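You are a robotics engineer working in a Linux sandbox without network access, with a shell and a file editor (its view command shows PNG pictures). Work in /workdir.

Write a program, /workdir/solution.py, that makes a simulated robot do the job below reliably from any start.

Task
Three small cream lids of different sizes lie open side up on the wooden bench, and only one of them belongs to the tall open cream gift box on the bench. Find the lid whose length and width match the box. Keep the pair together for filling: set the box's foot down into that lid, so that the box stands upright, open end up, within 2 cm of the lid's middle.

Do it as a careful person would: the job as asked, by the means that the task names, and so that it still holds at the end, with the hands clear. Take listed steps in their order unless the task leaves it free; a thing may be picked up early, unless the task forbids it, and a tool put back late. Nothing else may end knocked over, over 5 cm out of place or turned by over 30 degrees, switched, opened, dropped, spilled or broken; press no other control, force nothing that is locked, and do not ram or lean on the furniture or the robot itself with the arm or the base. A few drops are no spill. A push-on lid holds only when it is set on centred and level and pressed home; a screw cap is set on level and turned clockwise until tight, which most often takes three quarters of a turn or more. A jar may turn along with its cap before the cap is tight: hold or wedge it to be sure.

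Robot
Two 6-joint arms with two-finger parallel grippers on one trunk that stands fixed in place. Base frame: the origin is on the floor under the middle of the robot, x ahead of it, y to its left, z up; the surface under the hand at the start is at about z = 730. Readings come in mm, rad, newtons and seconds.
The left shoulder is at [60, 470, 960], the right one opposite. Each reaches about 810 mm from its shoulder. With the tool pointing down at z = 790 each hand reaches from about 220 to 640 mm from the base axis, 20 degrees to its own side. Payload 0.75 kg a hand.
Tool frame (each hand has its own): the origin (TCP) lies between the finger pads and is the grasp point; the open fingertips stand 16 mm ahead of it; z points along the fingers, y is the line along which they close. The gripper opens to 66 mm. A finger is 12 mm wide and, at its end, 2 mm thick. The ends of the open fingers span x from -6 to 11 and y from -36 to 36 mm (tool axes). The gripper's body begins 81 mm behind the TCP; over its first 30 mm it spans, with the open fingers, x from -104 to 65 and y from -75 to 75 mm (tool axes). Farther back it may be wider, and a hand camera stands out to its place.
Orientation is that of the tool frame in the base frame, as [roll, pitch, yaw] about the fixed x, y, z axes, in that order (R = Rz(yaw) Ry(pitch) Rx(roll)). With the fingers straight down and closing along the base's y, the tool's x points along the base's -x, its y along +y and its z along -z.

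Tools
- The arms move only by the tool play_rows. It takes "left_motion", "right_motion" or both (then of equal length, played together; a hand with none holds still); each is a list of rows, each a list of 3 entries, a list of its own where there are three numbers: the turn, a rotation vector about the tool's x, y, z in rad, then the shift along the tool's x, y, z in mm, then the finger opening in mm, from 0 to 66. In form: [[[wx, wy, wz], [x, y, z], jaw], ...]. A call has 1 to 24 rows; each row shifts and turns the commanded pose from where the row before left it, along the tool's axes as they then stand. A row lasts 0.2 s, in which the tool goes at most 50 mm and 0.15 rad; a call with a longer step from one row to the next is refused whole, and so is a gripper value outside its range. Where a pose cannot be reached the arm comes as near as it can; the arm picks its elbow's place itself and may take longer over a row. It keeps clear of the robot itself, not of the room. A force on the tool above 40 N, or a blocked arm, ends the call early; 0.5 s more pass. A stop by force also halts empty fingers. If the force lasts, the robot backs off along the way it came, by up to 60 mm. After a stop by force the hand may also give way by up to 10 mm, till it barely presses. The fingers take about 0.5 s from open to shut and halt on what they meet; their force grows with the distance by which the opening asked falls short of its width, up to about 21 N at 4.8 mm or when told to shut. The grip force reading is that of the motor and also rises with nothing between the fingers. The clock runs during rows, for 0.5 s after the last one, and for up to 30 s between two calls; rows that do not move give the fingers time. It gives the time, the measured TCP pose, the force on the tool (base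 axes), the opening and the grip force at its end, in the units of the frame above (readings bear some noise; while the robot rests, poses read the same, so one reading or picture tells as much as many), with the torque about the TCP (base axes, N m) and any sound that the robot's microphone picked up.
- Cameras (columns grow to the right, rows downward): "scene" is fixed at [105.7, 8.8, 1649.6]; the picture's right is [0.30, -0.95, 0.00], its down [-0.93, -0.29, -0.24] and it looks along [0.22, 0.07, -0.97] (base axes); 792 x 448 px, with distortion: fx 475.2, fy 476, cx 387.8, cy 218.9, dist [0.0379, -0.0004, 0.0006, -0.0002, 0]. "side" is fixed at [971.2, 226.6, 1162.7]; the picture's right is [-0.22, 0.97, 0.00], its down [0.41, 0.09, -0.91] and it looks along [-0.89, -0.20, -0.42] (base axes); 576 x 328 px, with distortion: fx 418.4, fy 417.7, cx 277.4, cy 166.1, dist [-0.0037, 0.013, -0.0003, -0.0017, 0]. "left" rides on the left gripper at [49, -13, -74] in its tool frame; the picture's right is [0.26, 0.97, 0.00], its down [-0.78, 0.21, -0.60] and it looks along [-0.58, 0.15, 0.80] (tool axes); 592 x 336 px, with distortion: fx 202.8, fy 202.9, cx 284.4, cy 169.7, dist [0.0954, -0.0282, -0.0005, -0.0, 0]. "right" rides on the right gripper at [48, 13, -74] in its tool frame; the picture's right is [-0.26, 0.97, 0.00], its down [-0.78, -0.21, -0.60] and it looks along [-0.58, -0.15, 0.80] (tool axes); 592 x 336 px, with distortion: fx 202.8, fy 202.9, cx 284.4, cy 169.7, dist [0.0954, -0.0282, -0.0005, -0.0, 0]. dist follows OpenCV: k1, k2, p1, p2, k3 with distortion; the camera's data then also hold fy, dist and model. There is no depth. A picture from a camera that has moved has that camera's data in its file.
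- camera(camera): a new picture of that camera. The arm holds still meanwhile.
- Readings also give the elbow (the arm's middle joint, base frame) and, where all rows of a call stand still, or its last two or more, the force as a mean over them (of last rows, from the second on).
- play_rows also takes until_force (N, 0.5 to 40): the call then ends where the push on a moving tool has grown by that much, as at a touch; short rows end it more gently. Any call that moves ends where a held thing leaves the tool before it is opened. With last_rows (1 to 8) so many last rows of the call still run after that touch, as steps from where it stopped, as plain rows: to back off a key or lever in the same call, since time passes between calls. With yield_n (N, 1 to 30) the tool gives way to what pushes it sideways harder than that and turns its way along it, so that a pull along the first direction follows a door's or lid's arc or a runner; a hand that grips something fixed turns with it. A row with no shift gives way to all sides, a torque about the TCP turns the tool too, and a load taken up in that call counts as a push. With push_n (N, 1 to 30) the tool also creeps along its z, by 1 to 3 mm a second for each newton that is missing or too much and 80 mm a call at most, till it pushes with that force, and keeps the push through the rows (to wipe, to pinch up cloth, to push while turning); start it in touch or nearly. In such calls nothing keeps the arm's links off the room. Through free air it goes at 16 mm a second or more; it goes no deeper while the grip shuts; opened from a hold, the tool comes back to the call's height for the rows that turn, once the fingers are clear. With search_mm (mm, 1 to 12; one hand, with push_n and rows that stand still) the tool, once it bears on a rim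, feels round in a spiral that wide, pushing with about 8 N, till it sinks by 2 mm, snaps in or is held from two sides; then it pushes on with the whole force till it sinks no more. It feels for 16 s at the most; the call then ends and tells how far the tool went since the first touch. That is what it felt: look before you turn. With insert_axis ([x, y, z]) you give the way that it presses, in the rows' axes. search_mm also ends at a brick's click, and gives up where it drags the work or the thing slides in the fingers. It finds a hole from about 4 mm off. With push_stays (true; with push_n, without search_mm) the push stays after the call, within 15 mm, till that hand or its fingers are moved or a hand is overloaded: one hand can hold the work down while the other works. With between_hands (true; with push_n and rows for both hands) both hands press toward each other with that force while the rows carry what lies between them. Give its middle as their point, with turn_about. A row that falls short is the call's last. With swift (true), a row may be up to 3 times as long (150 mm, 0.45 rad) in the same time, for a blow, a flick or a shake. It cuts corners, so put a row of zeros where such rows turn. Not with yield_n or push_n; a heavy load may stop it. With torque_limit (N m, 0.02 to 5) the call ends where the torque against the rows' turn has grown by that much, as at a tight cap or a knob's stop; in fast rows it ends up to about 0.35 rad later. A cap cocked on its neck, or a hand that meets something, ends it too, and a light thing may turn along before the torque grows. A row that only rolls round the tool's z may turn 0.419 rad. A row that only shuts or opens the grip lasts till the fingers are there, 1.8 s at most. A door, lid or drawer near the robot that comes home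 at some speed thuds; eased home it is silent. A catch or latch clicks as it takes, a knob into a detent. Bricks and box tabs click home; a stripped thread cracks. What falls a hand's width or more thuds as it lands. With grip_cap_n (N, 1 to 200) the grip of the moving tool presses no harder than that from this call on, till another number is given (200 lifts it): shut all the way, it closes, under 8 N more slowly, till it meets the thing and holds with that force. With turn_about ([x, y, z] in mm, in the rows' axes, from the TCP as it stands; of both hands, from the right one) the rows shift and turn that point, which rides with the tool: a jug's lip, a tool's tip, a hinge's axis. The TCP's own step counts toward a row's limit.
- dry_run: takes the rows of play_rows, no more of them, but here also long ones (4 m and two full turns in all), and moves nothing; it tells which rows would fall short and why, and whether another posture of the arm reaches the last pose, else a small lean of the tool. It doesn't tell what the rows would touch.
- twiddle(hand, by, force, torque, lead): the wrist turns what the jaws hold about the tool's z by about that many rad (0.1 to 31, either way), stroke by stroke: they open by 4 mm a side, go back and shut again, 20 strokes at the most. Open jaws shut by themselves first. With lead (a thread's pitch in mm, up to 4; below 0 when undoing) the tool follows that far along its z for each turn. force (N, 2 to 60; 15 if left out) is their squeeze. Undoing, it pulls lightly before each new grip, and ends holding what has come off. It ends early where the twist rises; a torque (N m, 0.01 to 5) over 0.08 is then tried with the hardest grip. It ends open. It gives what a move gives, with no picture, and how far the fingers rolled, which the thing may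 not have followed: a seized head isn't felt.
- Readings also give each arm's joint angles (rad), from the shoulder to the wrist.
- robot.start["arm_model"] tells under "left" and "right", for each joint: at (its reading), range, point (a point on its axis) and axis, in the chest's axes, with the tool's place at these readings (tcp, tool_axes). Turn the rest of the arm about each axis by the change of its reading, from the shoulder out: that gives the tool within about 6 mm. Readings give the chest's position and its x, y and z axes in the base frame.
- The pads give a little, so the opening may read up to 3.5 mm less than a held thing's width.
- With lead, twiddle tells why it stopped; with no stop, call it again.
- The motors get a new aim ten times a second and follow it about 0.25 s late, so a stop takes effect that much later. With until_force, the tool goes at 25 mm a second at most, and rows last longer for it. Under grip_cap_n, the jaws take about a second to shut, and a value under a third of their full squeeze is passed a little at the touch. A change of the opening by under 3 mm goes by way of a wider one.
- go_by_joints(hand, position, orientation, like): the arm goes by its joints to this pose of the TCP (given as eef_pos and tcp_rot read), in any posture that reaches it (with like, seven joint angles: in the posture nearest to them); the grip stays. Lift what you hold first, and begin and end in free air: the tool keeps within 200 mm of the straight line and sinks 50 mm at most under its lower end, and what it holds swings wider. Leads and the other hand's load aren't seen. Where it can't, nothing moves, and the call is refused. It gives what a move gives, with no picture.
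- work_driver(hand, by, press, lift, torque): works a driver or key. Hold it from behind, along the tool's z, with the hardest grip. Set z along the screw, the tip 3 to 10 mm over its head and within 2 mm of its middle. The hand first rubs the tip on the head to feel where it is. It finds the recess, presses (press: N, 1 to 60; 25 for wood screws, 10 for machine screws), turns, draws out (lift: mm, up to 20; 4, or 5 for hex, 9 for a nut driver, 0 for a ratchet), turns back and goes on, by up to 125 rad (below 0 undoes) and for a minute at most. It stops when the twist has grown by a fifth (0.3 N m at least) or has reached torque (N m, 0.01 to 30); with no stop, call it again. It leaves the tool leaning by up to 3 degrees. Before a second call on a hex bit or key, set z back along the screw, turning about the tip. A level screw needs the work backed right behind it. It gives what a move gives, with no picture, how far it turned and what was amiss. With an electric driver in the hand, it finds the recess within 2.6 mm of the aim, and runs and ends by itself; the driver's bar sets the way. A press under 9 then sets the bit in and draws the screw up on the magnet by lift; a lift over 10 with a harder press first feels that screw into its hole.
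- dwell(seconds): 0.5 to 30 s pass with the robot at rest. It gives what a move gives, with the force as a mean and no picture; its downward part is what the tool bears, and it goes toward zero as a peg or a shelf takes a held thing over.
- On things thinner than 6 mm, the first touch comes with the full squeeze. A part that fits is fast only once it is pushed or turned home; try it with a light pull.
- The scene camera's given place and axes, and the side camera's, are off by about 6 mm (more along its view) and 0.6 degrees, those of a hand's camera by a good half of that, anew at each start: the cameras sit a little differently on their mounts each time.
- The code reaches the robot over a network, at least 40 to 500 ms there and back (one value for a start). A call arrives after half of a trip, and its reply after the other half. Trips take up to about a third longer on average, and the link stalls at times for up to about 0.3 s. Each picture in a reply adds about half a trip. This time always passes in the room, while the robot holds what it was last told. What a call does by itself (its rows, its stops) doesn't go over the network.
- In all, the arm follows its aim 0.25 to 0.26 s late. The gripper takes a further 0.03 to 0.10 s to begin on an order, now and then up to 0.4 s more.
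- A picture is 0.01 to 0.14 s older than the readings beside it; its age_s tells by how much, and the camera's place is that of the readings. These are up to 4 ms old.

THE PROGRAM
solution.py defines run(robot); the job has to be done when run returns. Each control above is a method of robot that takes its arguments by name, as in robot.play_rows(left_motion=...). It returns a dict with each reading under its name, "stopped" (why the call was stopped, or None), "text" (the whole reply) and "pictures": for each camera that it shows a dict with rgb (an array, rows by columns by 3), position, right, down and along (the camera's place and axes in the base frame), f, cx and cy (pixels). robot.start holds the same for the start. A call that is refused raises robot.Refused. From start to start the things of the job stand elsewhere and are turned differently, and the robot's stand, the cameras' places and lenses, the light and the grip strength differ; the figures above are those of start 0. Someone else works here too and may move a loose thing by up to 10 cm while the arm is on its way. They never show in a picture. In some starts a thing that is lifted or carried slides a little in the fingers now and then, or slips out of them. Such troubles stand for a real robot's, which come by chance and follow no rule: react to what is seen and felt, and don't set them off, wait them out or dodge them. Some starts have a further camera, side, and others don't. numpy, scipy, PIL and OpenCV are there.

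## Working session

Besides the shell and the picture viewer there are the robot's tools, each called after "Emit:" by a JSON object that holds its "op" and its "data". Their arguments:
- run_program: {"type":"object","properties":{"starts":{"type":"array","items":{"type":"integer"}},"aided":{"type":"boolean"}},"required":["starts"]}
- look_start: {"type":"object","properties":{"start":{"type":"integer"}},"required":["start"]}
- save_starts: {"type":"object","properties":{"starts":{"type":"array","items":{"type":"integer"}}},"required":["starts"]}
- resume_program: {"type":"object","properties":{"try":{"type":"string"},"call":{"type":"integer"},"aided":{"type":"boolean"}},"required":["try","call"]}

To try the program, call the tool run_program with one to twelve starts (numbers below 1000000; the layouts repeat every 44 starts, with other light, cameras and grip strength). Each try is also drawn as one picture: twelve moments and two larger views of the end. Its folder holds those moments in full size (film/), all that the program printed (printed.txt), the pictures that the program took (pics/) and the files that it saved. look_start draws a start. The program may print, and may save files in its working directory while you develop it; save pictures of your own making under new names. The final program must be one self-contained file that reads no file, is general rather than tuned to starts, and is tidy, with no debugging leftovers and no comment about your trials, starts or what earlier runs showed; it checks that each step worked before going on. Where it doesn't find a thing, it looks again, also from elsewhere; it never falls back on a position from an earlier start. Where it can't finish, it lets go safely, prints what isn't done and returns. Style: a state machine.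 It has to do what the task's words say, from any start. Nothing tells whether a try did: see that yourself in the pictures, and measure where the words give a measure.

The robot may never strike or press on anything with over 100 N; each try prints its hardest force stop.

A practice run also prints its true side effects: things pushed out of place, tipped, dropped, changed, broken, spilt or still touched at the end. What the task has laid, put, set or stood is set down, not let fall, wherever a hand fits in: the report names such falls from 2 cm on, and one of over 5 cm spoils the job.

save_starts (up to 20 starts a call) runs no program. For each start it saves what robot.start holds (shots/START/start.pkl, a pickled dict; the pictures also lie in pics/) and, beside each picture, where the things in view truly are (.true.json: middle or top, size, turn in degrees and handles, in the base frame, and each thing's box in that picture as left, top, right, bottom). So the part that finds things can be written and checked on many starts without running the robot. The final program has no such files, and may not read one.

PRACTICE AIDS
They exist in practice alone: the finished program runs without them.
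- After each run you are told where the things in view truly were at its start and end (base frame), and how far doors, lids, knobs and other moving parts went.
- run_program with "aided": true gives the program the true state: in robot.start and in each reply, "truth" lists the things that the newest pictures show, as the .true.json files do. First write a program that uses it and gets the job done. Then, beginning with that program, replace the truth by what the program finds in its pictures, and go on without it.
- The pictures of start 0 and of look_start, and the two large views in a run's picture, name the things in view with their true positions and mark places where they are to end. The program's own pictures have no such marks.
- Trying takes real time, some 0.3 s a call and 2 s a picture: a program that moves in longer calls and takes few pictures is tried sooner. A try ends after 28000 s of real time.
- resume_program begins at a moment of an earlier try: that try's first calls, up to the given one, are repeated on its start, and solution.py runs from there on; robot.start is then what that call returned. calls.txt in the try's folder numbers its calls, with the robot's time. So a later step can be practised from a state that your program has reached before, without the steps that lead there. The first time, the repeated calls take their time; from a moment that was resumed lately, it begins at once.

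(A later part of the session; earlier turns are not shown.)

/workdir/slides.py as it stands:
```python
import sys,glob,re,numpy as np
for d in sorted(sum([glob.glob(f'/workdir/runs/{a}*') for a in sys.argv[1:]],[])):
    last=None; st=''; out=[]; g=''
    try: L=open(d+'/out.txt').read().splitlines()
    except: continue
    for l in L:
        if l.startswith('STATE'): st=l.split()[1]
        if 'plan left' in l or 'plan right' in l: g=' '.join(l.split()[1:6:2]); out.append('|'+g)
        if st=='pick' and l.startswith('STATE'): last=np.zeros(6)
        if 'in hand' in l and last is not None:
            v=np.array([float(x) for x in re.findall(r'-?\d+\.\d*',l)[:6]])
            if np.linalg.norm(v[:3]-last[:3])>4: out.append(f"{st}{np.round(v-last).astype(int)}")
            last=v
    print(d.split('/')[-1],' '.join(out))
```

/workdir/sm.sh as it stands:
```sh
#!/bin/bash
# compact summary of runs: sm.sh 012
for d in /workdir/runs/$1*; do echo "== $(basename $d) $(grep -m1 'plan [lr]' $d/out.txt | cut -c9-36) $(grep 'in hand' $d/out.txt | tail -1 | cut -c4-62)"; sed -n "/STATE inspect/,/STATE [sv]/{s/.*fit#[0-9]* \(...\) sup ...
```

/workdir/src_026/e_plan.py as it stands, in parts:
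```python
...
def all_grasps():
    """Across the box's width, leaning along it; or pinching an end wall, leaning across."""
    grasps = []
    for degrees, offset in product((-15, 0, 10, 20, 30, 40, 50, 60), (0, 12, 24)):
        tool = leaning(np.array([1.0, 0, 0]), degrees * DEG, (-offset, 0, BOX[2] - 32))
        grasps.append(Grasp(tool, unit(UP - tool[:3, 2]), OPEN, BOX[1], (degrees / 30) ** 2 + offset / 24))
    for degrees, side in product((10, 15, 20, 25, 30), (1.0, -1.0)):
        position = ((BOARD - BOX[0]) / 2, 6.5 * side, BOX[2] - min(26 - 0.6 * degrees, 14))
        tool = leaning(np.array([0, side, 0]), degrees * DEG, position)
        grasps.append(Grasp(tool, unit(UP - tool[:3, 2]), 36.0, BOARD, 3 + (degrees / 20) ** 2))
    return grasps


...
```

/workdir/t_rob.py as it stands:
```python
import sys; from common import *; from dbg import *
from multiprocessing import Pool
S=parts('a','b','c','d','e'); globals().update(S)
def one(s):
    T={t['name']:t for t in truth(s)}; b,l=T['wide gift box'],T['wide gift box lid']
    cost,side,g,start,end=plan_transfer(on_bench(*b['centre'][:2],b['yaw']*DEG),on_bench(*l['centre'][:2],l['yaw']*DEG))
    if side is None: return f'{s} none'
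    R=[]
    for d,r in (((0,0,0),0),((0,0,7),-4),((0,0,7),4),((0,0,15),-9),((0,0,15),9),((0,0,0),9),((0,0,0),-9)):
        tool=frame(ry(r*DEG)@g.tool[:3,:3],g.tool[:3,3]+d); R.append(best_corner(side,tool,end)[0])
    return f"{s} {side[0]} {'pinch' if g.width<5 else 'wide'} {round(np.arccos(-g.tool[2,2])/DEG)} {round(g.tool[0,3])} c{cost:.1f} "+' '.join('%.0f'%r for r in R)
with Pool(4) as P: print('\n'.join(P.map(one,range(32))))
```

Emit:
{"op": "run_program", "data": {"starts": [58,59,60,61,62,63,64,65], "aided": true}}

```text
start 58: the program ran to its end; ended at 155 s after 64 calls; force stops 0; side effects: none; picture: runs/027_start58/film.png
truly, at the start (base frame, mm): wide gift box middle [353.0, -1.0, 786.0], turned -45.0 degrees; wide gift box lid middle [609.0, -210.0, 741.0], turned 145.0 degrees; maroon gift box lid middle [468.0, -168.0, 736.0], turned -45.0 degrees; slim gift box lid middle [355.0, 129.0, 741.0], turned -45.0 degrees; front left blank near short wall middle [374.0, 242.0, 731.0], turned to 0.0 degrees (shut 0.0, open 90.0); front right blank near short wall middle [488.0, 127.0, 731.0], turned to 0.0 degrees (shut 0.0, open 90.0); front left blank right long wall middle [462.0, 250.0, 731.0], turned to 0.0 degrees (shut 0.0, open 90.0); box blank middle [417.0, 290.0, 731.0], turned -42.0 degrees; front right blank left long wall middle [498.0, 215.0, 731.0], turned to 0.0 degrees (shut 0.0, open 90.0); box blank middle [537.0, 170.0, 731.0], turned -49.0 degrees; front left blank left long wall middle [373.0, 330.0, 731.0], turned to 0.0 degrees (shut 0.0, open 90.0); front right blank right long wall middle [577.0, 124.0, 731.0], turned to 0.0 degrees (shut 0.0, open 90.0)
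truly, at the end (base frame, mm): wide gift box middle [596.0, -206.0, 788.0], turned 144.0 degrees; wide gift box lid middle [596.0, -206.0, 741.0], turned 144.0 degrees; batch card middle [269.0, 396.0, 731.0], turned -45.0 degrees; bone folder middle [364.0, 485.0, 733.0], turned -37.0 degrees; ink pad middle [205.0, 544.0, 738.0], turned -45.0 degrees; front left blank left long wall middle [373.0, 330.0, 731.0], turned to 0.0 degrees (shut 0.0, open 90.0); front left blank far short wall middle [461.0, 338.0, 731.0], turned to 0.0 degrees (shut 0.0, open 90.0); box blank middle [417.0, 290.0, 731.0], turned -42.0 degrees; top bench blank left long wall middle [529.0, 486.0, 735.0], turned to -0.0 degrees (shut 0.0, open 90.0); front left blank near short wall middle [374.0, 242.0, 731.0], turned to 0.0 degrees (shut 0.0, open 90.0); top bench blank near short wall middle [528.0, 398.0, 735.0], turned to -0.0 degrees (shut 0.0, open 90.0); middle bench blank near short wall middle [527.0, 399.0, 733.0], turned to 0.0 degrees (shut 0.0, open 90.0); bottom bench blank near short wall middle [528.0, 399.0, 731.0], turned to 0.0 degrees (shut 0.0, open 90.0); front left blank right long wall middle [462.0, 250.0, 731.0], turned to 0.0 degrees (shut 0.0, open 90.0); box blank middle [573.0, 445.0, 735.0], turned -43.0 degrees
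truly, parts that move: front left blank near short wall turns from 0 (shut) to 90 (open) degrees: 0 at the start, 0 to 0 on the way, 0 at the end; front right blank near short wall turns from 0 (shut) to 90 (open) degrees: 0 at the start, 0 to 0 on the way, 0 at the end; front left blank right long wall turns from 0 (shut) to 90 (open) degrees: 0 at the start, 0 to 0 on the way, 0 at the end; front right blank left long wall turns from 0 (shut) to 90 (open) degrees: 0 at the start, 0 to 0 on the way, 0 at the end; front left blank left long wall turns from 0 (shut) to 90 (open) degrees: 0 at the start, 0 to 0 on the way, 0 at the end; front right blank right long wall turns from 0 (shut) to 90 (open) degrees: 0 at the start, 0 to 0 on the way, 0 at the end; front left blank far short wall turns from 0 (shut) to 90 (open) degrees: 0 at the start, 0 to 0 on the way, 0 at the end; top bench blank left long wall turns from 0 (shut) to 90 (open) degrees: -0 at the start, -0 to -0 on the way, -0 at the end
Done: the box stands in its lid.
survey plan approach pick carry tilt measure enter seat release inspect verify

start 59: the program ran to its end; ended at 108 s after 51 calls; force stops 0; side effects: none; picture: runs/027_start59/film.png
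truly, at the start (base frame, mm): wide gift box middle [373.0, 66.0, 786.0], turned -45.0 degrees; wide gift box lid middle [519.0, -71.0, 741.0], turned 57.0 degrees; maroon gift box lid middle [398.0, -97.0, 736.0], turned -45.0 degrees; slim gift box lid middle [285.0, 200.0, 741.0], turned -45.0 degrees; front right blank near short wall middle [418.0, 198.0, 731.0], turned to 0.0 degrees (shut 0.0, open 90.0); front left blank near short wall middle [303.0, 312.0, 731.0], turned to 0.0 degrees (shut 0.0, open 90.0); box blank middle [467.0, 240.0, 731.0], turned -49.0 degrees; front right blank left long wall middle [427.0, 286.0, 731.0], turned to 0.0 degrees (shut 0.0, open 90.0); front right blank right long wall middle [506.0, 195.0, 731.0], turned to 0.0 degrees (shut 0.0, open 90.0); front left blank right long wall middle [391.0, 320.0, 731.0], turned to 0.0 degrees (shut 0.0, open 90.0); box blank middle [346.0, 361.0, 731.0], turned -42.0 degrees; front right blank far short wall middle [516.0, 283.0, 731.0], turned to 0.0 degrees (shut 0.0, open 90.0); taped tray middle [569.0, 124.0, 739.0], turned -41.0 degrees; front left blank left long wall middle [302.0, 401.0, 731.0], turned to 0.0 degrees (shut 0.0, open 90.0); front left blank far short wall middle [390.0, 409.0, 731.0], turned to 0.0 degrees (shut 0.0, open 90.0); rear right blank near short wall middle [553.0, 331.0, 731.0], turned to 0.0 degrees (shut 0.0, open 90.0)
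truly, at the end (base frame, mm): wide gift box middle [507.0, -75.0, 788.0], turned -124.0 degrees; wide gift box lid middle [506.0, -75.0, 741.0], turned 56.0 degrees; batch card middle [198.0, 467.0, 731.0], turned -45.0 degrees; front left blank left long wall middle [302.0, 401.0, 731.0], turned to 0.0 degrees (shut 0.0, open 90.0); bone folder middle [293.0, 555.0, 733.0], turned -37.0 degrees; front left blank far short wall middle [390.0, 409.0, 731.0], turned to 0.0 degrees (shut 0.0, open 90.0); box blank middle [346.0, 361.0, 731.0], turned -42.0 degrees; front left blank near short wall middle [303.0, 312.0, 731.0], turned to 0.0 degrees (shut 0.0, open 90.0); top bench blank near short wall middle [458.0, 469.0, 735.0], turned to -0.0 degrees (shut 0.0, open 90.0); front left blank right long wall middle [391.0, 320.0, 731.0], turned to 0.0 degrees (shut 0.0, open 90.0); ink pad middle [134.0, 615.0, 738.0], turned -45.0 degrees; banded bundle of 20 blanks middle [410.0, 651.0, 750.0], turned -43.0 degrees; top bench blank left long wall middle [458.0, 557.0, 735.0], turned to -0.0 degrees (shut 0.0, open 90.0); box blank middle [502.0, 516.0, 735.0], turned -43.0 degrees; front right blank left long wall middle [427.0, 286.0, 731.0], turned to 0.0 degrees (shut 0.0, open 90.0); slim gift box lid middle [285.0, 200.0, 741.0], turned -45.0 degrees
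truly, parts that move: front right blank near short wall turns from 0 (shut) to 90 (open) degrees: 0 at the start, 0 to 0 on the way, 0 at the end; front left blank near short wall turns from 0 (shut) to 90 (open) degrees: 0 at the start, 0 to 0 on the way, 0 at the end; front right blank left long wall turns from 0 (shut) to 90 (open) degrees: 0 at the start, 0 to 0 on the way, 0 at the end; front right blank right long wall turns from 0 (shut) to 90 (open) degrees: 0 at the start, 0 to 0 on the way, 0 at the end; front left blank right long wall turns from 0 (shut) to 90 (open) degrees: 0 at the start, 0 to 0 on the way, 0 at the end; front right blank far short wall turns from 0 (shut) to 90 (open) degrees: 0 at the start, 0 to 0 on the way, 0 at the end; front left blank left long wall turns from 0 (shut) to 90 (open) degrees: 0 at the start, 0 to 0 on the way, 0 at the end; front left blank far short wall turns from 0 (shut) to 90 (open) degrees: 0 at the start, 0 to 0 on the way, 0 at the end
Done: the box stands in its lid.
survey plan approach pick carry tilt measure enter seat release inspect verify

start 60: the program ran to its end; ended at 186 s after 90 calls; force stops 0; side effects: none; picture: runs/027_start60/film.png
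truly, at the start (base frame, mm): wide gift box middle [349.0, -30.0, 786.0], turned -45.0 degrees; wide gift box lid middle [629.0, -52.0, 741.0], turned -179.0 degrees; slim gift box lid middle [391.0, 164.0, 741.0], turned -45.0 degrees; maroon gift box lid middle [504.0, -133.0, 736.0], turned -45.0 degrees; front left blank near short wall middle [409.0, 277.0, 731.0], turned to 0.0 degrees (shut 0.0, open 90.0); front right blank near short wall middle [524.0, 162.0, 731.0], turned to 0.0 degrees (shut 0.0, open 90.0); front left blank right long wall middle [497.0, 285.0, 731.0], turned to 0.0 degrees (shut 0.0, open 90.0); box blank middle [453.0, 325.0, 731.0], turned -42.0 degrees; front right blank left long wall middle [533.0, 250.0, 731.0], turned to 0.0 degrees (shut 0.0, open 90.0); front left blank left long wall middle [408.0, 365.0, 731.0], turned to 0.0 degrees (shut 0.0, open 90.0); box blank middle [573.0, 205.0, 731.0], turned -49.0 degrees; front right blank right long wall middle [612.0, 160.0, 731.0], turned to 0.0 degrees (shut 0.0, open 90.0); front left blank far short wall middle [496.0, 374.0, 731.0], turned to 0.0 degrees (shut 0.0, open 90.0); batch card middle [304.0, 431.0, 731.0], turned -45.0 degrees; front right blank far short wall middle [622.0, 248.0, 731.0], turned to 0.0 degrees (shut 0.0, open 90.0); taped tray middle [675.0, 88.0, 739.0], turned -41.0 degrees
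truly, at the end (base frame, mm): wide gift box middle [642.0, -60.0, 788.0], turned -178.0 degrees; wide gift box lid middle [642.0, -60.0, 741.0], turned -178.0 degrees; batch card middle [304.0, 431.0, 731.0], turned -45.0 degrees; front left blank left long wall middle [408.0, 365.0, 731.0], turned to 0.0 degrees (shut 0.0, open 90.0); box blank middle [453.0, 325.0, 731.0], turned -42.0 degrees; front left blank near short wall middle [409.0, 277.0, 731.0], turned to 0.0 degrees (shut 0.0, open 90.0); front left blank right long wall middle [497.0, 285.0, 731.0], turned to 0.0 degrees (shut 0.0, open 90.0)
truly, parts that move: front left blank near short wall turns from 0 (shut) to 90 (open) degrees: 0 at the start, 0 to 0 on the way, 0 at the end; front right blank near short wall turns from 0 (shut) to 90 (open) degrees: 0 at the start, 0 to 0 on the way, 0 at the end; front left blank right long wall turns from 0 (shut) to 90 (open) degrees: 0 at the start, 0 to 0 on the way, 0 at the end; front right blank left long wall turns from 0 (shut) to 90 (open) degrees: 0 at the start, 0 to 0 on the way, 0 at the end; front left blank left long wall turns from 0 (shut) to 90 (open) degrees: 0 at the start, 0 to 0 on the way, 0 at the end; front right blank right long wall turns from 0 (shut) to 90 (open) degrees: 0 at the start, 0 to 0 on the way, 0 at the end; front left blank far short wall turns from 0 (shut) to 90 (open) degrees: 0 at the start, 0 to 0 on the way, 0 at the end; front right blank far short wall turns from 0 (shut) to 90 (open) degrees: 0 at the start, 0 to 0 on the way, 0 at the end
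Done: the box stands in its lid.
survey plan approach pick put_back survey plan approach pick carry tilt measure enter seat release inspect verify

start 61: the program ran to its end; ended at 158 s after 61 calls; force stops 0; side effects: none; picture: runs/027_start61/film.png
truly, at the start (base frame, mm): wide gift box middle [453.0, -1.0, 786.0], turned -45.0 degrees; wide gift box lid middle [539.0, -151.0, 741.0], turned -153.0 degrees; slim gift box lid middle [285.0, 200.0, 741.0], turned -45.0 degrees; front right blank near short wall middle [418.0, 198.0, 731.0], turned to 0.0 degrees (shut 0.0, open 90.0); box blank middle [467.0, 240.0, 731.0], turned -49.0 degrees; front right blank right long wall middle [506.0, 195.0, 731.0], turned to 0.0 degrees (shut 0.0, open 90.0); front right blank left long wall middle [427.0, 286.0, 731.0], turned to 0.0 degrees (shut 0.0, open 90.0); front left blank near short wall middle [303.0, 312.0, 731.0], turned to 0.0 degrees (shut 0.0, open 90.0); maroon gift box lid middle [398.0, -97.0, 736.0], turned -45.0 degrees; front left blank right long wall middle [391.0, 320.0, 731.0], turned to 0.0 degrees (shut 0.0, open 90.0); taped tray middle [569.0, 124.0, 739.0], turned -41.0 degrees; front right blank far short wall middle [516.0, 283.0, 731.0], turned to 0.0 degrees (shut 0.0, open 90.0); box blank middle [346.0, 361.0, 731.0], turned -42.0 degrees; front left blank left long wall middle [302.0, 401.0, 731.0], turned to 0.0 degrees (shut 0.0, open 90.0); front left blank far short wall middle [390.0, 409.0, 731.0], turned to 0.0 degrees (shut 0.0, open 90.0); rear right blank near short wall middle [553.0, 331.0, 731.0], turned to 0.0 degrees (shut 0.0, open 90.0)
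truly, at the end (base frame, mm): wide gift box middle [534.0, -166.0, 788.0], turned -153.0 degrees; wide gift box lid middle [534.0, -166.0, 741.0], turned -153.0 degrees; batch card middle [198.0, 467.0, 731.0], turned -45.0 degrees; front left blank left long wall middle [302.0, 401.0, 731.0], turned to 0.0 degrees (shut 0.0, open 90.0); bone folder middle [293.0, 555.0, 733.0], turned -37.0 degrees; box blank middle [346.0, 361.0, 731.0], turned -42.0 degrees; front left blank far short wall middle [390.0, 409.0, 731.0], turned to 0.0 degrees (shut 0.0, open 90.0); front left blank near short wall middle [303.0, 312.0, 731.0], turned to 0.0 degrees (shut 0.0, open 90.0); top bench blank near short wall middle [458.0, 469.0, 735.0], turned to -0.0 degrees (shut 0.0, open 90.0); front left blank right long wall middle [391.0, 320.0, 731.0], turned to 0.0 degrees (shut 0.0, open 90.0); ink pad middle [134.0, 615.0, 738.0], turned -45.0 degrees; front right blank left long wall middle [427.0, 286.0, 731.0], turned to 0.0 degrees (shut 0.0, open 90.0); slim gift box lid middle [285.0, 200.0, 741.0], turned -45.0 degrees; top bench blank right long wall middle [546.0, 475.0, 735.0], turned to -0.0 degrees (shut 0.0, open 90.0); middle bench blank right long wall middle [545.0, 474.0, 733.0], turned to 0.0 degrees (shut 0.0, open 90.0); rubber stamp middle [85.0, 707.0, 769.0], turned -45.0 degrees
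truly, parts that move: front right blank near short wall turns from 0 (shut) to 90 (open) degrees: 0 at the start, 0 to 0 on the way, 0 at the end; front right blank right long wall turns from 0 (shut) to 90 (open) degrees: 0 at the start, 0 to 0 on the way, 0 at the end; front right blank left long wall turns from 0 (shut) to 90 (open) degrees: 0 at the start, 0 to 0 on the way, 0 at the end; front left blank near short wall turns from 0 (shut) to 90 (open) degrees: 0 at the start, 0 to 0 on the way, 0 at the end; front left blank right long wall turns from 0 (shut) to 90 (open) degrees: 0 at the start, 0 to 0 on the way, 0 at the end; front right blank far short wall turns from 0 (shut) to 90 (open) degrees: 0 at the start, 0 to 0 on the way, 0 at the end; front left blank left long wall turns from 0 (shut) to 90 (open) degrees: 0 at the start, 0 to 0 on the way, 0 at the end; front left blank far short wall turns from 0 (shut) to 90 (open) degrees: 0 at the start, 0 to 0 on the way, 0 at the end
Done: the box stands in its lid.
survey plan approach pick carry tilt measure enter seat release inspect verify

start 62: the program ran to its end; ended at 116 s after 59 calls; force stops 0; side effects: none; picture: runs/027_start62/film.png
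truly, at the start (base frame, mm): wide gift box middle [401.0, 97.0, 786.0], turned -45.0 degrees; wide gift box lid middle [525.0, -73.0, 741.0], turned -93.0 degrees; maroon gift box lid middle [398.0, -97.0, 736.0], turned -45.0 degrees; box blank middle [467.0, 241.0, 731.0], turned -49.0 degrees; front right blank left long wall middle [427.0, 286.0, 731.0], turned to 0.0 degrees (shut 0.0, open 90.0); front right blank near short wall middle [417.0, 198.0, 731.0], turned to 0.0 degrees (shut 0.0, open 90.0); front left blank right long wall middle [391.0, 321.0, 731.0], turned to 0.0 degrees (shut 0.0, open 90.0); front right blank right long wall middle [506.0, 195.0, 731.0], turned to 0.0 degrees (shut 0.0, open 90.0); front right blank far short wall middle [516.0, 283.0, 731.0], turned to 0.0 degrees (shut 0.0, open 90.0); box blank middle [346.0, 361.0, 731.0], turned -42.0 degrees; rear right blank near short wall middle [553.0, 331.0, 731.0], turned to 0.0 degrees (shut 0.0, open 90.0); slim gift box lid middle [285.0, 200.0, 741.0], turned -45.0 degrees; front left blank near short wall middle [303.0, 312.0, 731.0], turned to 0.0 degrees (shut 0.0, open 90.0); front left blank far short wall middle [390.0, 409.0, 731.0], turned to 0.0 degrees (shut 0.0, open 90.0); taped tray middle [569.0, 124.0, 739.0], turned -41.0 degrees; front left blank left long wall middle [302.0, 401.0, 731.0], turned to 0.0 degrees (shut 0.0, open 90.0)
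truly, at the end (base frame, mm): wide gift box middle [505.0, -76.0, 788.0], turned -93.0 degrees; wide gift box lid middle [506.0, -76.0, 741.0], turned -93.0 degrees; batch card middle [198.0, 467.0, 731.0], turned -45.0 degrees; front left blank left long wall middle [302.0, 401.0, 731.0], turned to 0.0 degrees (shut 0.0, open 90.0); bone folder middle [293.0, 555.0, 733.0], turned -37.0 degrees; box blank middle [346.0, 361.0, 731.0], turned -42.0 degrees; front left blank far short wall middle [390.0, 409.0, 731.0], turned to 0.0 degrees (shut 0.0, open 90.0); front left blank near short wall middle [303.0, 312.0, 731.0], turned to 0.0 degrees (shut 0.0, open 90.0); top bench blank near short wall middle [457.0, 469.0, 735.0], turned to -0.0 degrees (shut 0.0, open 90.0); middle bench blank near short wall middle [456.0, 470.0, 733.0], turned to 0.0 degrees (shut 0.0, open 90.0); bottom bench blank near short wall middle [457.0, 470.0, 731.0], turned to 0.0 degrees (shut 0.0, open 90.0); front left blank right long wall middle [391.0, 321.0, 731.0], turned to 0.0 degrees (shut 0.0, open 90.0); ink pad middle [134.0, 615.0, 738.0], turned -45.0 degrees; top bench blank left long wall middle [458.0, 557.0, 735.0], turned to -0.0 degrees (shut 0.0, open 90.0); banded bundle of 20 blanks middle [410.0, 651.0, 750.0], turned -43.0 degrees; box blank middle [502.0, 516.0, 735.0], turned -43.0 degrees
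truly, parts that move: front right blank left long wall turns from 0 (shut) to 90 (open) degrees: 0 at the start, 0 to 0 on the way, 0 at the end; front right blank near short wall turns from 0 (shut) to 90 (open) degrees: 0 at the start, 0 to 0 on the way, 0 at the end; front left blank right long wall turns from 0 (shut) to 90 (open) degrees: 0 at the start, 0 to 0 on the way, 0 at the end; front right blank right long wall turns from 0 (shut) to 90 (open) degrees: 0 at the start, 0 to 0 on the way, 0 at the end; front right blank far short wall turns from 0 (shut) to 90 (open) degrees: 0 at the start, 0 to 0 on the way, 0 at the end; rear right blank near short wall turns from 0 (shut) to 90 (open) degrees: 0 at the start, 0 to 0 on the way, 0 at the end; front left blank near short wall turns from 0 (shut) to 90 (open) degrees: 0 at the start, 0 to 0 on the way, 0 at the end; front left blank far short wall turns from 0 (shut) to 90 (open) degrees: 0 at the start, 0 to 0 on the way, 0 at the end
Done: the box stands in its lid.
survey plan approach pick carry tilt measure enter seat release inspect verify

start 63: the program ran to its end; ended at 138 s after 58 calls; force stops 0; side effects: none; picture: runs/027_start63/film.png
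truly, at the start (base frame, mm): wide gift box middle [332.0, 69.0, 786.0], turned -45.0 degrees; wide gift box lid middle [534.0, -80.0, 741.0], turned -165.0 degrees; slim gift box lid middle [285.0, 200.0, 741.0], turned -45.0 degrees; front right blank near short wall middle [418.0, 198.0, 731.0], turned to 0.0 degrees (shut 0.0, open 90.0); maroon gift box lid middle [398.0, -97.0, 736.0], turned -45.0 degrees; box blank middle [467.0, 240.0, 731.0], turned -49.0 degrees; front right blank right long wall middle [506.0, 195.0, 731.0], turned to 0.0 degrees (shut 0.0, open 90.0); front right blank left long wall middle [427.0, 286.0, 731.0], turned to 0.0 degrees (shut 0.0, open 90.0); front left blank near short wall middle [303.0, 312.0, 731.0], turned to 0.0 degrees (shut 0.0, open 90.0); front left blank right long wall middle [391.0, 320.0, 731.0], turned to 0.0 degrees (shut 0.0, open 90.0); taped tray middle [569.0, 124.0, 739.0], turned -41.0 degrees; box blank middle [346.0, 361.0, 731.0], turned -42.0 degrees; front right blank far short wall middle [516.0, 283.0, 731.0], turned to 0.0 degrees (shut 0.0, open 90.0); front left blank left long wall middle [302.0, 401.0, 731.0], turned to 0.0 degrees (shut 0.0, open 90.0); front left blank far short wall middle [390.0, 409.0, 731.0], turned to 0.0 degrees (shut 0.0, open 90.0); rear right blank near short wall middle [553.0, 331.0, 731.0], turned to 0.0 degrees (shut 0.0, open 90.0)
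truly, at the end (base frame, mm): wide gift box middle [544.0, -82.0, 788.0], turned -164.0 degrees; wide gift box lid middle [545.0, -82.0, 741.0], turned -164.0 degrees; batch card middle [198.0, 467.0, 731.0], turned -45.0 degrees; front left blank left long wall middle [302.0, 401.0, 731.0], turned to 0.0 degrees (shut 0.0, open 90.0); box blank middle [346.0, 361.0, 731.0], turned -42.0 degrees; front left blank far short wall middle [390.0, 409.0, 731.0], turned to 0.0 degrees (shut 0.0, open 90.0); front left blank near short wall middle [303.0, 312.0, 731.0], turned to 0.0 degrees (shut 0.0, open 90.0); front left blank right long wall middle [391.0, 320.0, 731.0], turned to 0.0 degrees (shut 0.0, open 90.0); front right blank left long wall middle [427.0, 286.0, 731.0], turned to 0.0 degrees (shut 0.0, open 90.0); slim gift box lid middle [285.0, 200.0, 741.0], turned -45.0 degrees; box blank middle [467.0, 240.0, 731.0], turned -49.0 degrees; front right blank far short wall middle [516.0, 283.0, 731.0], turned to 0.0 degrees (shut 0.0, open 90.0); front right blank near short wall middle [418.0, 198.0, 731.0], turned to 0.0 degrees (shut 0.0, open 90.0); rear right blank near short wall middle [553.0, 331.0, 731.0], turned to 0.0 degrees (shut 0.0, open 90.0)
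truly, parts that move: front right blank near short wall turns from 0 (shut) to 90 (open) degrees: 0 at the start, 0 to 0 on the way, 0 at the end; front right blank right long wall turns from 0 (shut) to 90 (open) degrees: 0 at the start, 0 to 0 on the way, 0 at the end; front right blank left long wall turns from 0 (shut) to 90 (open) degrees: 0 at the start, 0 to 0 on the way, 0 at the end; front left blank near short wall turns from 0 (shut) to 90 (open) degrees: 0 at the start, 0 to 0 on the way, 0 at the end; front left blank right long wall turns from 0 (shut) to 90 (open) degrees: 0 at the start, 0 to 0 on the way, 0 at the end; front right blank far short wall turns from 0 (shut) to 90 (open) degrees: 0 at the start, 0 to 0 on the way, 0 at the end; front left blank left long wall turns from 0 (shut) to 90 (open) degrees: 0 at the start, 0 to 0 on the way, 0 at the end; front left blank far short wall turns from 0 (shut) to 90 (open) degrees: 0 at the start, 0 to 0 on the way, 0 at the end
Done: the box stands in its lid.
survey plan approach pick carry tilt measure enter seat release inspect verify

start 64: the program ran to its end; ended at 112 s after 53 calls; force stops 0; side effects: none; picture: runs/027_start64/film.png
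truly, at the start (base frame, mm): wide gift box middle [355.0, 113.0, 786.0], turned -45.0 degrees; wide gift box lid middle [443.0, -101.0, 741.0], turned -88.0 degrees; box blank middle [431.0, 205.0, 731.0], turned -49.0 degrees; front right blank left long wall middle [392.0, 251.0, 731.0], turned to 0.0 degrees (shut 0.0, open 90.0); front right blank far short wall middle [480.0, 248.0, 731.0], turned to 0.0 degrees (shut 0.0, open 90.0); front right blank right long wall middle [471.0, 160.0, 731.0], turned to 0.0 degrees (shut 0.0, open 90.0); front right blank near short wall middle [382.0, 163.0, 731.0], turned to 0.0 degrees (shut 0.0, open 90.0); front left blank right long wall middle [356.0, 285.0, 731.0], turned to 0.0 degrees (shut 0.0, open 90.0); rear right blank near short wall middle [518.0, 296.0, 731.0], turned to 0.0 degrees (shut 0.0, open 90.0); maroon gift box lid middle [362.0, -132.0, 736.0], turned -45.0 degrees; box blank middle [311.0, 325.0, 731.0], turned -42.0 degrees; front left blank far short wall middle [355.0, 374.0, 731.0], turned to 0.0 degrees (shut 0.0, open 90.0); taped tray middle [534.0, 89.0, 739.0], turned -41.0 degrees; front left blank near short wall middle [267.0, 277.0, 731.0], turned to 0.0 degrees (shut 0.0, open 90.0); box blank middle [558.0, 347.0, 731.0], turned -39.0 degrees; rear right blank left long wall middle [512.0, 385.0, 731.0], turned to 0.0 degrees (shut 0.0, open 90.0)
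truly, at the end (base frame, mm): wide gift box middle [434.0, -109.0, 788.0], turned -90.0 degrees; wide gift box lid middle [433.0, -109.0, 741.0], turned -90.0 degrees; bone folder middle [258.0, 520.0, 733.0], turned -37.0 degrees; front left blank left long wall middle [266.0, 366.0, 731.0], turned to 0.0 degrees (shut 0.0, open 90.0); batch card middle [162.0, 431.0, 731.0], turned -45.0 degrees; front left blank far short wall middle [355.0, 374.0, 731.0], turned to 0.0 degrees (shut 0.0, open 90.0); banded bundle of 20 blanks middle [375.0, 615.0, 750.0], turned -43.0 degrees; top bench blank near short wall middle [422.0, 433.0, 735.0], turned to -0.0 degrees (shut 0.0, open 90.0); middle bench blank near short wall middle [420.0, 435.0, 733.0], turned to 0.0 degrees (shut 0.0, open 90.0); box blank middle [311.0, 325.0, 731.0], turned -42.0 degrees; top bench blank left long wall middle [423.0, 522.0, 735.0], turned to -0.0 degrees (shut 0.0, open 90.0); bottom bench blank near short wall middle [421.0, 434.0, 731.0], turned to 0.0 degrees (shut 0.0, open 90.0); box blank middle [466.0, 481.0, 735.0], turned -43.0 degrees; front left blank near short wall middle [267.0, 277.0, 731.0], turned to 0.0 degrees (shut 0.0, open 90.0); ink pad middle [99.0, 580.0, 738.0], turned -45.0 degrees; front left blank right long wall middle [356.0, 285.0, 731.0], turned to 0.0 degrees (shut 0.0, open 90.0)
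truly, parts that move: front right blank left long wall turns from 0 (shut) to 90 (open) degrees: 0 at the start, 0 to 0 on the way, 0 at the end; front right blank far short wall turns from 0 (shut) to 90 (open) degrees: 0 at the start, 0 to 0 on the way, 0 at the end; front right blank right long wall turns from 0 (shut) to 90 (open) degrees: 0 at the start, 0 to 0 on the way, 0 at the end; front right blank near short wall turns from 0 (shut) to 90 (open) degrees: 0 at the start, 0 to 0 on the way, 0 at the end; front left blank right long wall turns from 0 (shut) to 90 (open) degrees: 0 at the start, 0 to 0 on the way, 0 at the end; rear right blank near short wall turns from 0 (shut) to 90 (open) degrees: 0 at the start, 0 to 0 on the way, 0 at the end; front left blank far short wall turns from 0 (shut) to 90 (open) degrees: 0 at the start, 0 to 0 on the way, 0 at the end; front left blank near short wall turns from 0 (shut) to 90 (open) degrees: 0 at the start, 0 to 0 on the way, 0 at the end
Done: the box stands in its lid.
survey plan approach pick carry tilt measure enter seat release inspect verify

start 65: the program ran to its end; ended at 121 s after 60 calls; force stops 0; side effects: none; picture: runs/027_start65/film.png
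truly, at the start (base frame, mm): wide gift box middle [342.0, 40.0, 786.0], turned -45.0 degrees; wide gift box lid middle [579.0, -189.0, 741.0], turned 83.0 degrees; maroon gift box lid middle [398.0, -168.0, 736.0], turned -45.0 degrees; slim gift box lid middle [285.0, 129.0, 741.0], turned -45.0 degrees; front right blank near short wall middle [418.0, 127.0, 731.0], turned to 0.0 degrees (shut 0.0, open 90.0); front left blank near short wall middle [303.0, 242.0, 731.0], turned to 0.0 degrees (shut 0.0, open 90.0); front right blank left long wall middle [427.0, 215.0, 731.0], turned to 0.0 degrees (shut 0.0, open 90.0); box blank middle [467.0, 170.0, 731.0], turned -49.0 degrees; front left blank right long wall middle [391.0, 250.0, 731.0], turned to 0.0 degrees (shut 0.0, open 90.0); front right blank right long wall middle [506.0, 124.0, 731.0], turned to 0.0 degrees (shut 0.0, open 90.0); box blank middle [346.0, 290.0, 731.0], turned -42.0 degrees; front left blank left long wall middle [302.0, 330.0, 731.0], turned to 0.0 degrees (shut 0.0, open 90.0); front right blank far short wall middle [516.0, 212.0, 731.0], turned to 0.0 degrees (shut 0.0, open 90.0); taped tray middle [569.0, 53.0, 739.0], turned -41.0 degrees
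truly, at the end (base frame, mm): wide gift box middle [571.0, -175.0, 788.0], turned -97.0 degrees; wide gift box lid middle [572.0, -175.0, 741.0], turned 82.0 degrees; bone folder middle [293.0, 485.0, 733.0], turned -37.0 degrees; batch card middle [198.0, 396.0, 731.0], turned -45.0 degrees; banded bundle of 20 blanks middle [410.0, 580.0, 750.0], turned -43.0 degrees; front left blank left long wall middle [302.0, 330.0, 731.0], turned to 0.0 degrees (shut 0.0, open 90.0); ink pad middle [134.0, 544.0, 738.0], turned -45.0 degrees; front left blank far short wall middle [390.0, 338.0, 731.0], turned to 0.0 degrees (shut 0.0, open 90.0); top bench blank left long wall middle [458.0, 486.0, 735.0], turned to -0.0 degrees (shut 0.0, open 90.0); top bench blank near short wall middle [458.0, 398.0, 735.0], turned to -0.0 degrees (shut 0.0, open 90.0); middle bench blank near short wall middle [456.0, 399.0, 733.0], turned to 0.0 degrees (shut 0.0, open 90.0); box blank middle [346.0, 290.0, 731.0], turned -42.0 degrees; box blank middle [502.0, 445.0, 735.0], turned -43.0 degrees; front left blank near short wall middle [303.0, 242.0, 731.0], turned to 0.0 degrees (shut 0.0, open 90.0); front left blank right long wall middle [391.0, 250.0, 731.0], turned to 0.0 degrees (shut 0.0, open 90.0); top bench blank far short wall middle [546.0, 493.0, 735.0], turned to -0.0 degrees (shut 0.0, open 90.0)
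truly, parts that move: front right blank near short wall turns from 0 (shut) to 90 (open) degrees: 0 at the start, 0 to 0 on the way, 0 at the end; front left blank near short wall turns from 0 (shut) to 90 (open) degrees: 0 at the start, 0 to 0 on the way, 0 at the end; front right blank left long wall turns from 0 (shut) to 90 (open) degrees: 0 at the start, 0 to 0 on the way, 0 at the end; front left blank right long wall turns from 0 (shut) to 90 (open) degrees: 0 at the start, 0 to 0 on the way, 0 at the end; front right blank right long wall turns from 0 (shut) to 90 (open) degrees: 0 at the start, 0 to 0 on the way, 0 at the end; front left blank left long wall turns from 0 (shut) to 90 (open) degrees: 0 at the start, 0 to 0 on the way, 0 at the end; front right blank far short wall turns from 0 (shut) to 90 (open) degrees: 0 at the start, 0 to 0 on the way, 0 at the end; front left blank far short wall turns from 0 (shut) to 90 (open) degrees: 0 at the start, 0 to 0 on the way, 0 at the end
Done: the box stands in its lid.
survey plan approach pick carry tilt measure enter seat release inspect verify
```

```bash
cd /workdir; ./sm.sh 027 | grep -v "^seat\|^INSPECT"; python3 slides.py 027; sed -n '/STATE pick/,/STATE plan/p' runs/027_start60/out.txt | head -22 | cut -c1-140; grep -h cameras runs/027*/out.txt | sort | uniq -c
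```

```text
== 027_start58 right width 44.0 lean 30 [ 0 in hand True [-0.7  0.8  3. ] [ 0.1 -2.1  0. ] width 42.8
measure enter inset [1.4 1. ] depth -15.0 rpy [24.4 -7.3 1.1] ERR [ 0.6 -2.8 -1.2] m5.8/37
COLLAR 0.78
== 027_start59 right width 2.0 lean 20 [-43 in hand True [ 0.5 -0.2  0.4] [-2.  -0.7 -0. ] width 1.4
measure enter inset [12.3 6.5] depth -27.3 rpy [-18.2 -11.7 2.4] ERR [0.6 0.3 1.6] m5.2/47
COLLAR 0.98
== 027_start60 right width 44.0 lean 40 [-2 in hand True [-2.5  0.3  4.5] [ 0.1 -5.4  1.1] width 42.6
TE put_back the box was not gripped firmly
measure enter inset [10.4 6.5] depth -14.1 rpy [22.6 8.7 2. ] ERR [ 1.2 -3.1 -1.3] m2.9/37
COLLAR 1.00
== 027_start61 right width 2.0 lean 20 [-43 in hand True [-0.1  0.1 -2.4] [-0.5  0.1  1.2] width 0.9
measure enter inset [11.5 9.2] depth -25.3 rpy [ 20.2 -13.3 -0.4] ERR [ 0.8 -1.6 -1.5] m3.8/39
COLLAR 0.98
== 027_start62 right width 2.0 lean 30 [-43 in hand True [ 1.  -0.5  2.7] [-3.2 -0.5  3.4] width 0.8
measure enter inset [-0.5 26.6] depth -29.3 rpy [-24.3 -13.1 1.6] ERR [ 0.9 -0.5 0.4] m0.7/39
COLLAR 0.78
== 027_start63 right width 44.0 lean 40 [ 0 in hand True [1.2 2.4 2. ] [0.4 0.3 0.1] width 42.6
measure enter inset [22.8 14.8] depth -27.7 rpy [19.5 10.3 0.9] ERR [ 0.8 -1.3 0.3] m0.4/47
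COLLAR 0.92
== 027_start64 right width 2.0 lean 25 [-43 in hand True [ 1.  -0.7 -3.2] [-1.2 -0.3  0.6] width 1.0
measure enter inset [10.9 4.4] depth -26.4 rpy [-17.3 -8.2 1. ] ERR [-0. 1.2 -1.4] m3.7/68
COLLAR 1.00
== 027_start65 right width 44.0 lean 20 [ 0 in hand True [-0.1  0.5  0.7] [-0.4  0.2  0. ] width 42.8
measure enter inset [11.7 10. ] depth -29.3 rpy [-17.6 11.4 -0.1] ERR [ 0.2 -0.7 0.4] m0.8/43
COLLAR 1.00
027_start58 |right 44.0 30 pick[0 0 5 0 2 0]
027_start59 |right 2.0 20
027_start60 |right 44.0 40 pick[-16   2 -10  -2 -37   1] put_back[ 0  0 22  0  0  0] |right 44.0 40
027_start61 |right 2.0 20
027_start62 |right 2.0 30
027_start63 |right 44.0 40
027_start64 |right 2.0 25 pick[ 1 -1 -4  0  1  1]
027_start65 |right 44.0 20
STATE pick call 17 
   truth@21 box [349 -30 787] -45 t0 f1; box lid [629 -52 741] -179 t0 f0;
   fit#4 box sup 0.79 n 42 d [ 1.7  4.  -1.1] [-3.8  1.1 -4.7]
   in hand True [-0.4 -1.6  0.7] [-0.3 -0.9 -6.1] width 42.6
   truth@24 box [359 -40 812] -47 t39 f9; box lid [629 -52 741] -179 t0 f0;
   fit#5 box sup 0.76 n 38 d [ 25.7  -0.1 -22.9] [ 0.5 36.9  0.4]
   in hand True [-16.6  -0.1  -9.8] [ -2.2 -37.8  -5.2] width 42.6
STATE put_back call 25 the box was not gripped firmly
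   truth@28 box [359 -29 820] -50 t1 f33; box lid [629 -52 741] -179 t0 f0;
   fit#6 box sup 0.72 n 25 d [21.5  0.   4.7] [0.1 0.3 0.1]
   in hand True [-17.1   0.1  12. ] [ -2.2 -38.1  -5.1] width 42.6
STATE survey call 31 
   truth@37 box [358 -29 786] -50 t0 f0; box lid [629 -52 741] -179 t0 f0;
   identify [array([355.3, -26.3, 130. ]), array([626.8, -48.7,   2.5])] eye [ 429.7   31.1 1700.4]
STATE plan call 37 
STATE pick call 48 
   truth@52 box [358 -29 787] -50 t0 f0; box lid [629 -52 741] -179 t0 f0;
   fit#11 box sup 0.86 n 42 d [ 0.1 -0.2  0.5] [0.5 0.3 0.6]
   in hand True [-0.4  0.4  2.9] [-0.1 -0.2  1. ] width 42.6
   truth@55 box [357 -30 840] -50 t0 f53; box lid [629 -52 741] -179 t0 f0;
   fit#12 box sup 0.74 n 38 d [1.4 0.3 0. ] [-0.   1.3  0.3]
   in hand True [-0.4  0.4  2.9] [-0.1 -0.2  1. ] width 42.6
      8    cameras ['scene', 'right', 'left', 'side']
```

```bash
cd /workdir && sed -i 's|(degrees / 30) \*\* 2 + offset / 24))|(degrees / 30) ** 2 + (offset / 12) ** 2))|' src/e_plan.py && python3 t_rob.py > v/r2.txt; paste v/r1.txt v/r2.txt | expand -t 56 | awk '{if ($2$3$4$5 != $15$16$17$18) print}'
```

```text
2 l wide 30 -24 c3.6 38 42 40 51 29 30 51               2 r wide 40 0 c4.2 45 51 39 57 30 31 57
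13 r wide 30 -24 c3.0 47 55 37 64 40 38 64              13 r wide 30 -12 c3.5 38 46 32 56 32 33 56
16 r wide 40 -24 c7.8 28 34 25 44 14 14 44              16 r wide 50 0 c8.5 33 39 27 43 18 18 35
22 r wide 30 -24 c3.3 40 27 37 15 20 21 13              22 r wide 30 -12 c5.2 38 31 25 17 8 9 15
27 l wide 30 -24 c2.3 43 36 41 28 24 25 24              27 l wide 40 0 c3.4 28 22 40 6 33 33 2
```

```bash
cd /workdir && sed -i 's|(offset / 12) \*\* 2))|(offset / 14) ** 2))|' src/e_plan.py && python3 t_rob.py > v/r2.txt; paste v/r1.txt v/r2.txt | expand -t 56 | awk '{if ($2$3$4$5 != $15$16$17$18) print}'; ./build.sh
```

```text
2 l wide 30 -24 c3.6 38 42 40 51 29 30 51               2 r wide 40 0 c4.2 45 51 39 57 30 31 57
13 r wide 30 -24 c3.0 47 55 37 64 40 38 64              13 r wide 30 -12 c3.3 38 46 32 56 32 33 56
16 r wide 40 -24 c7.8 28 34 25 44 14 14 44              16 r wide 50 0 c8.5 33 39 27 43 18 18 35
22 r wide 30 -24 c3.3 40 27 37 15 20 21 13              22 r wide 30 -12 c4.9 38 31 25 17 8 9 15
27 l wide 30 -24 c2.3 43 36 41 28 24 25 24              27 l wide 30 -12 c3.3 42 43 29 30 12 13 28
```

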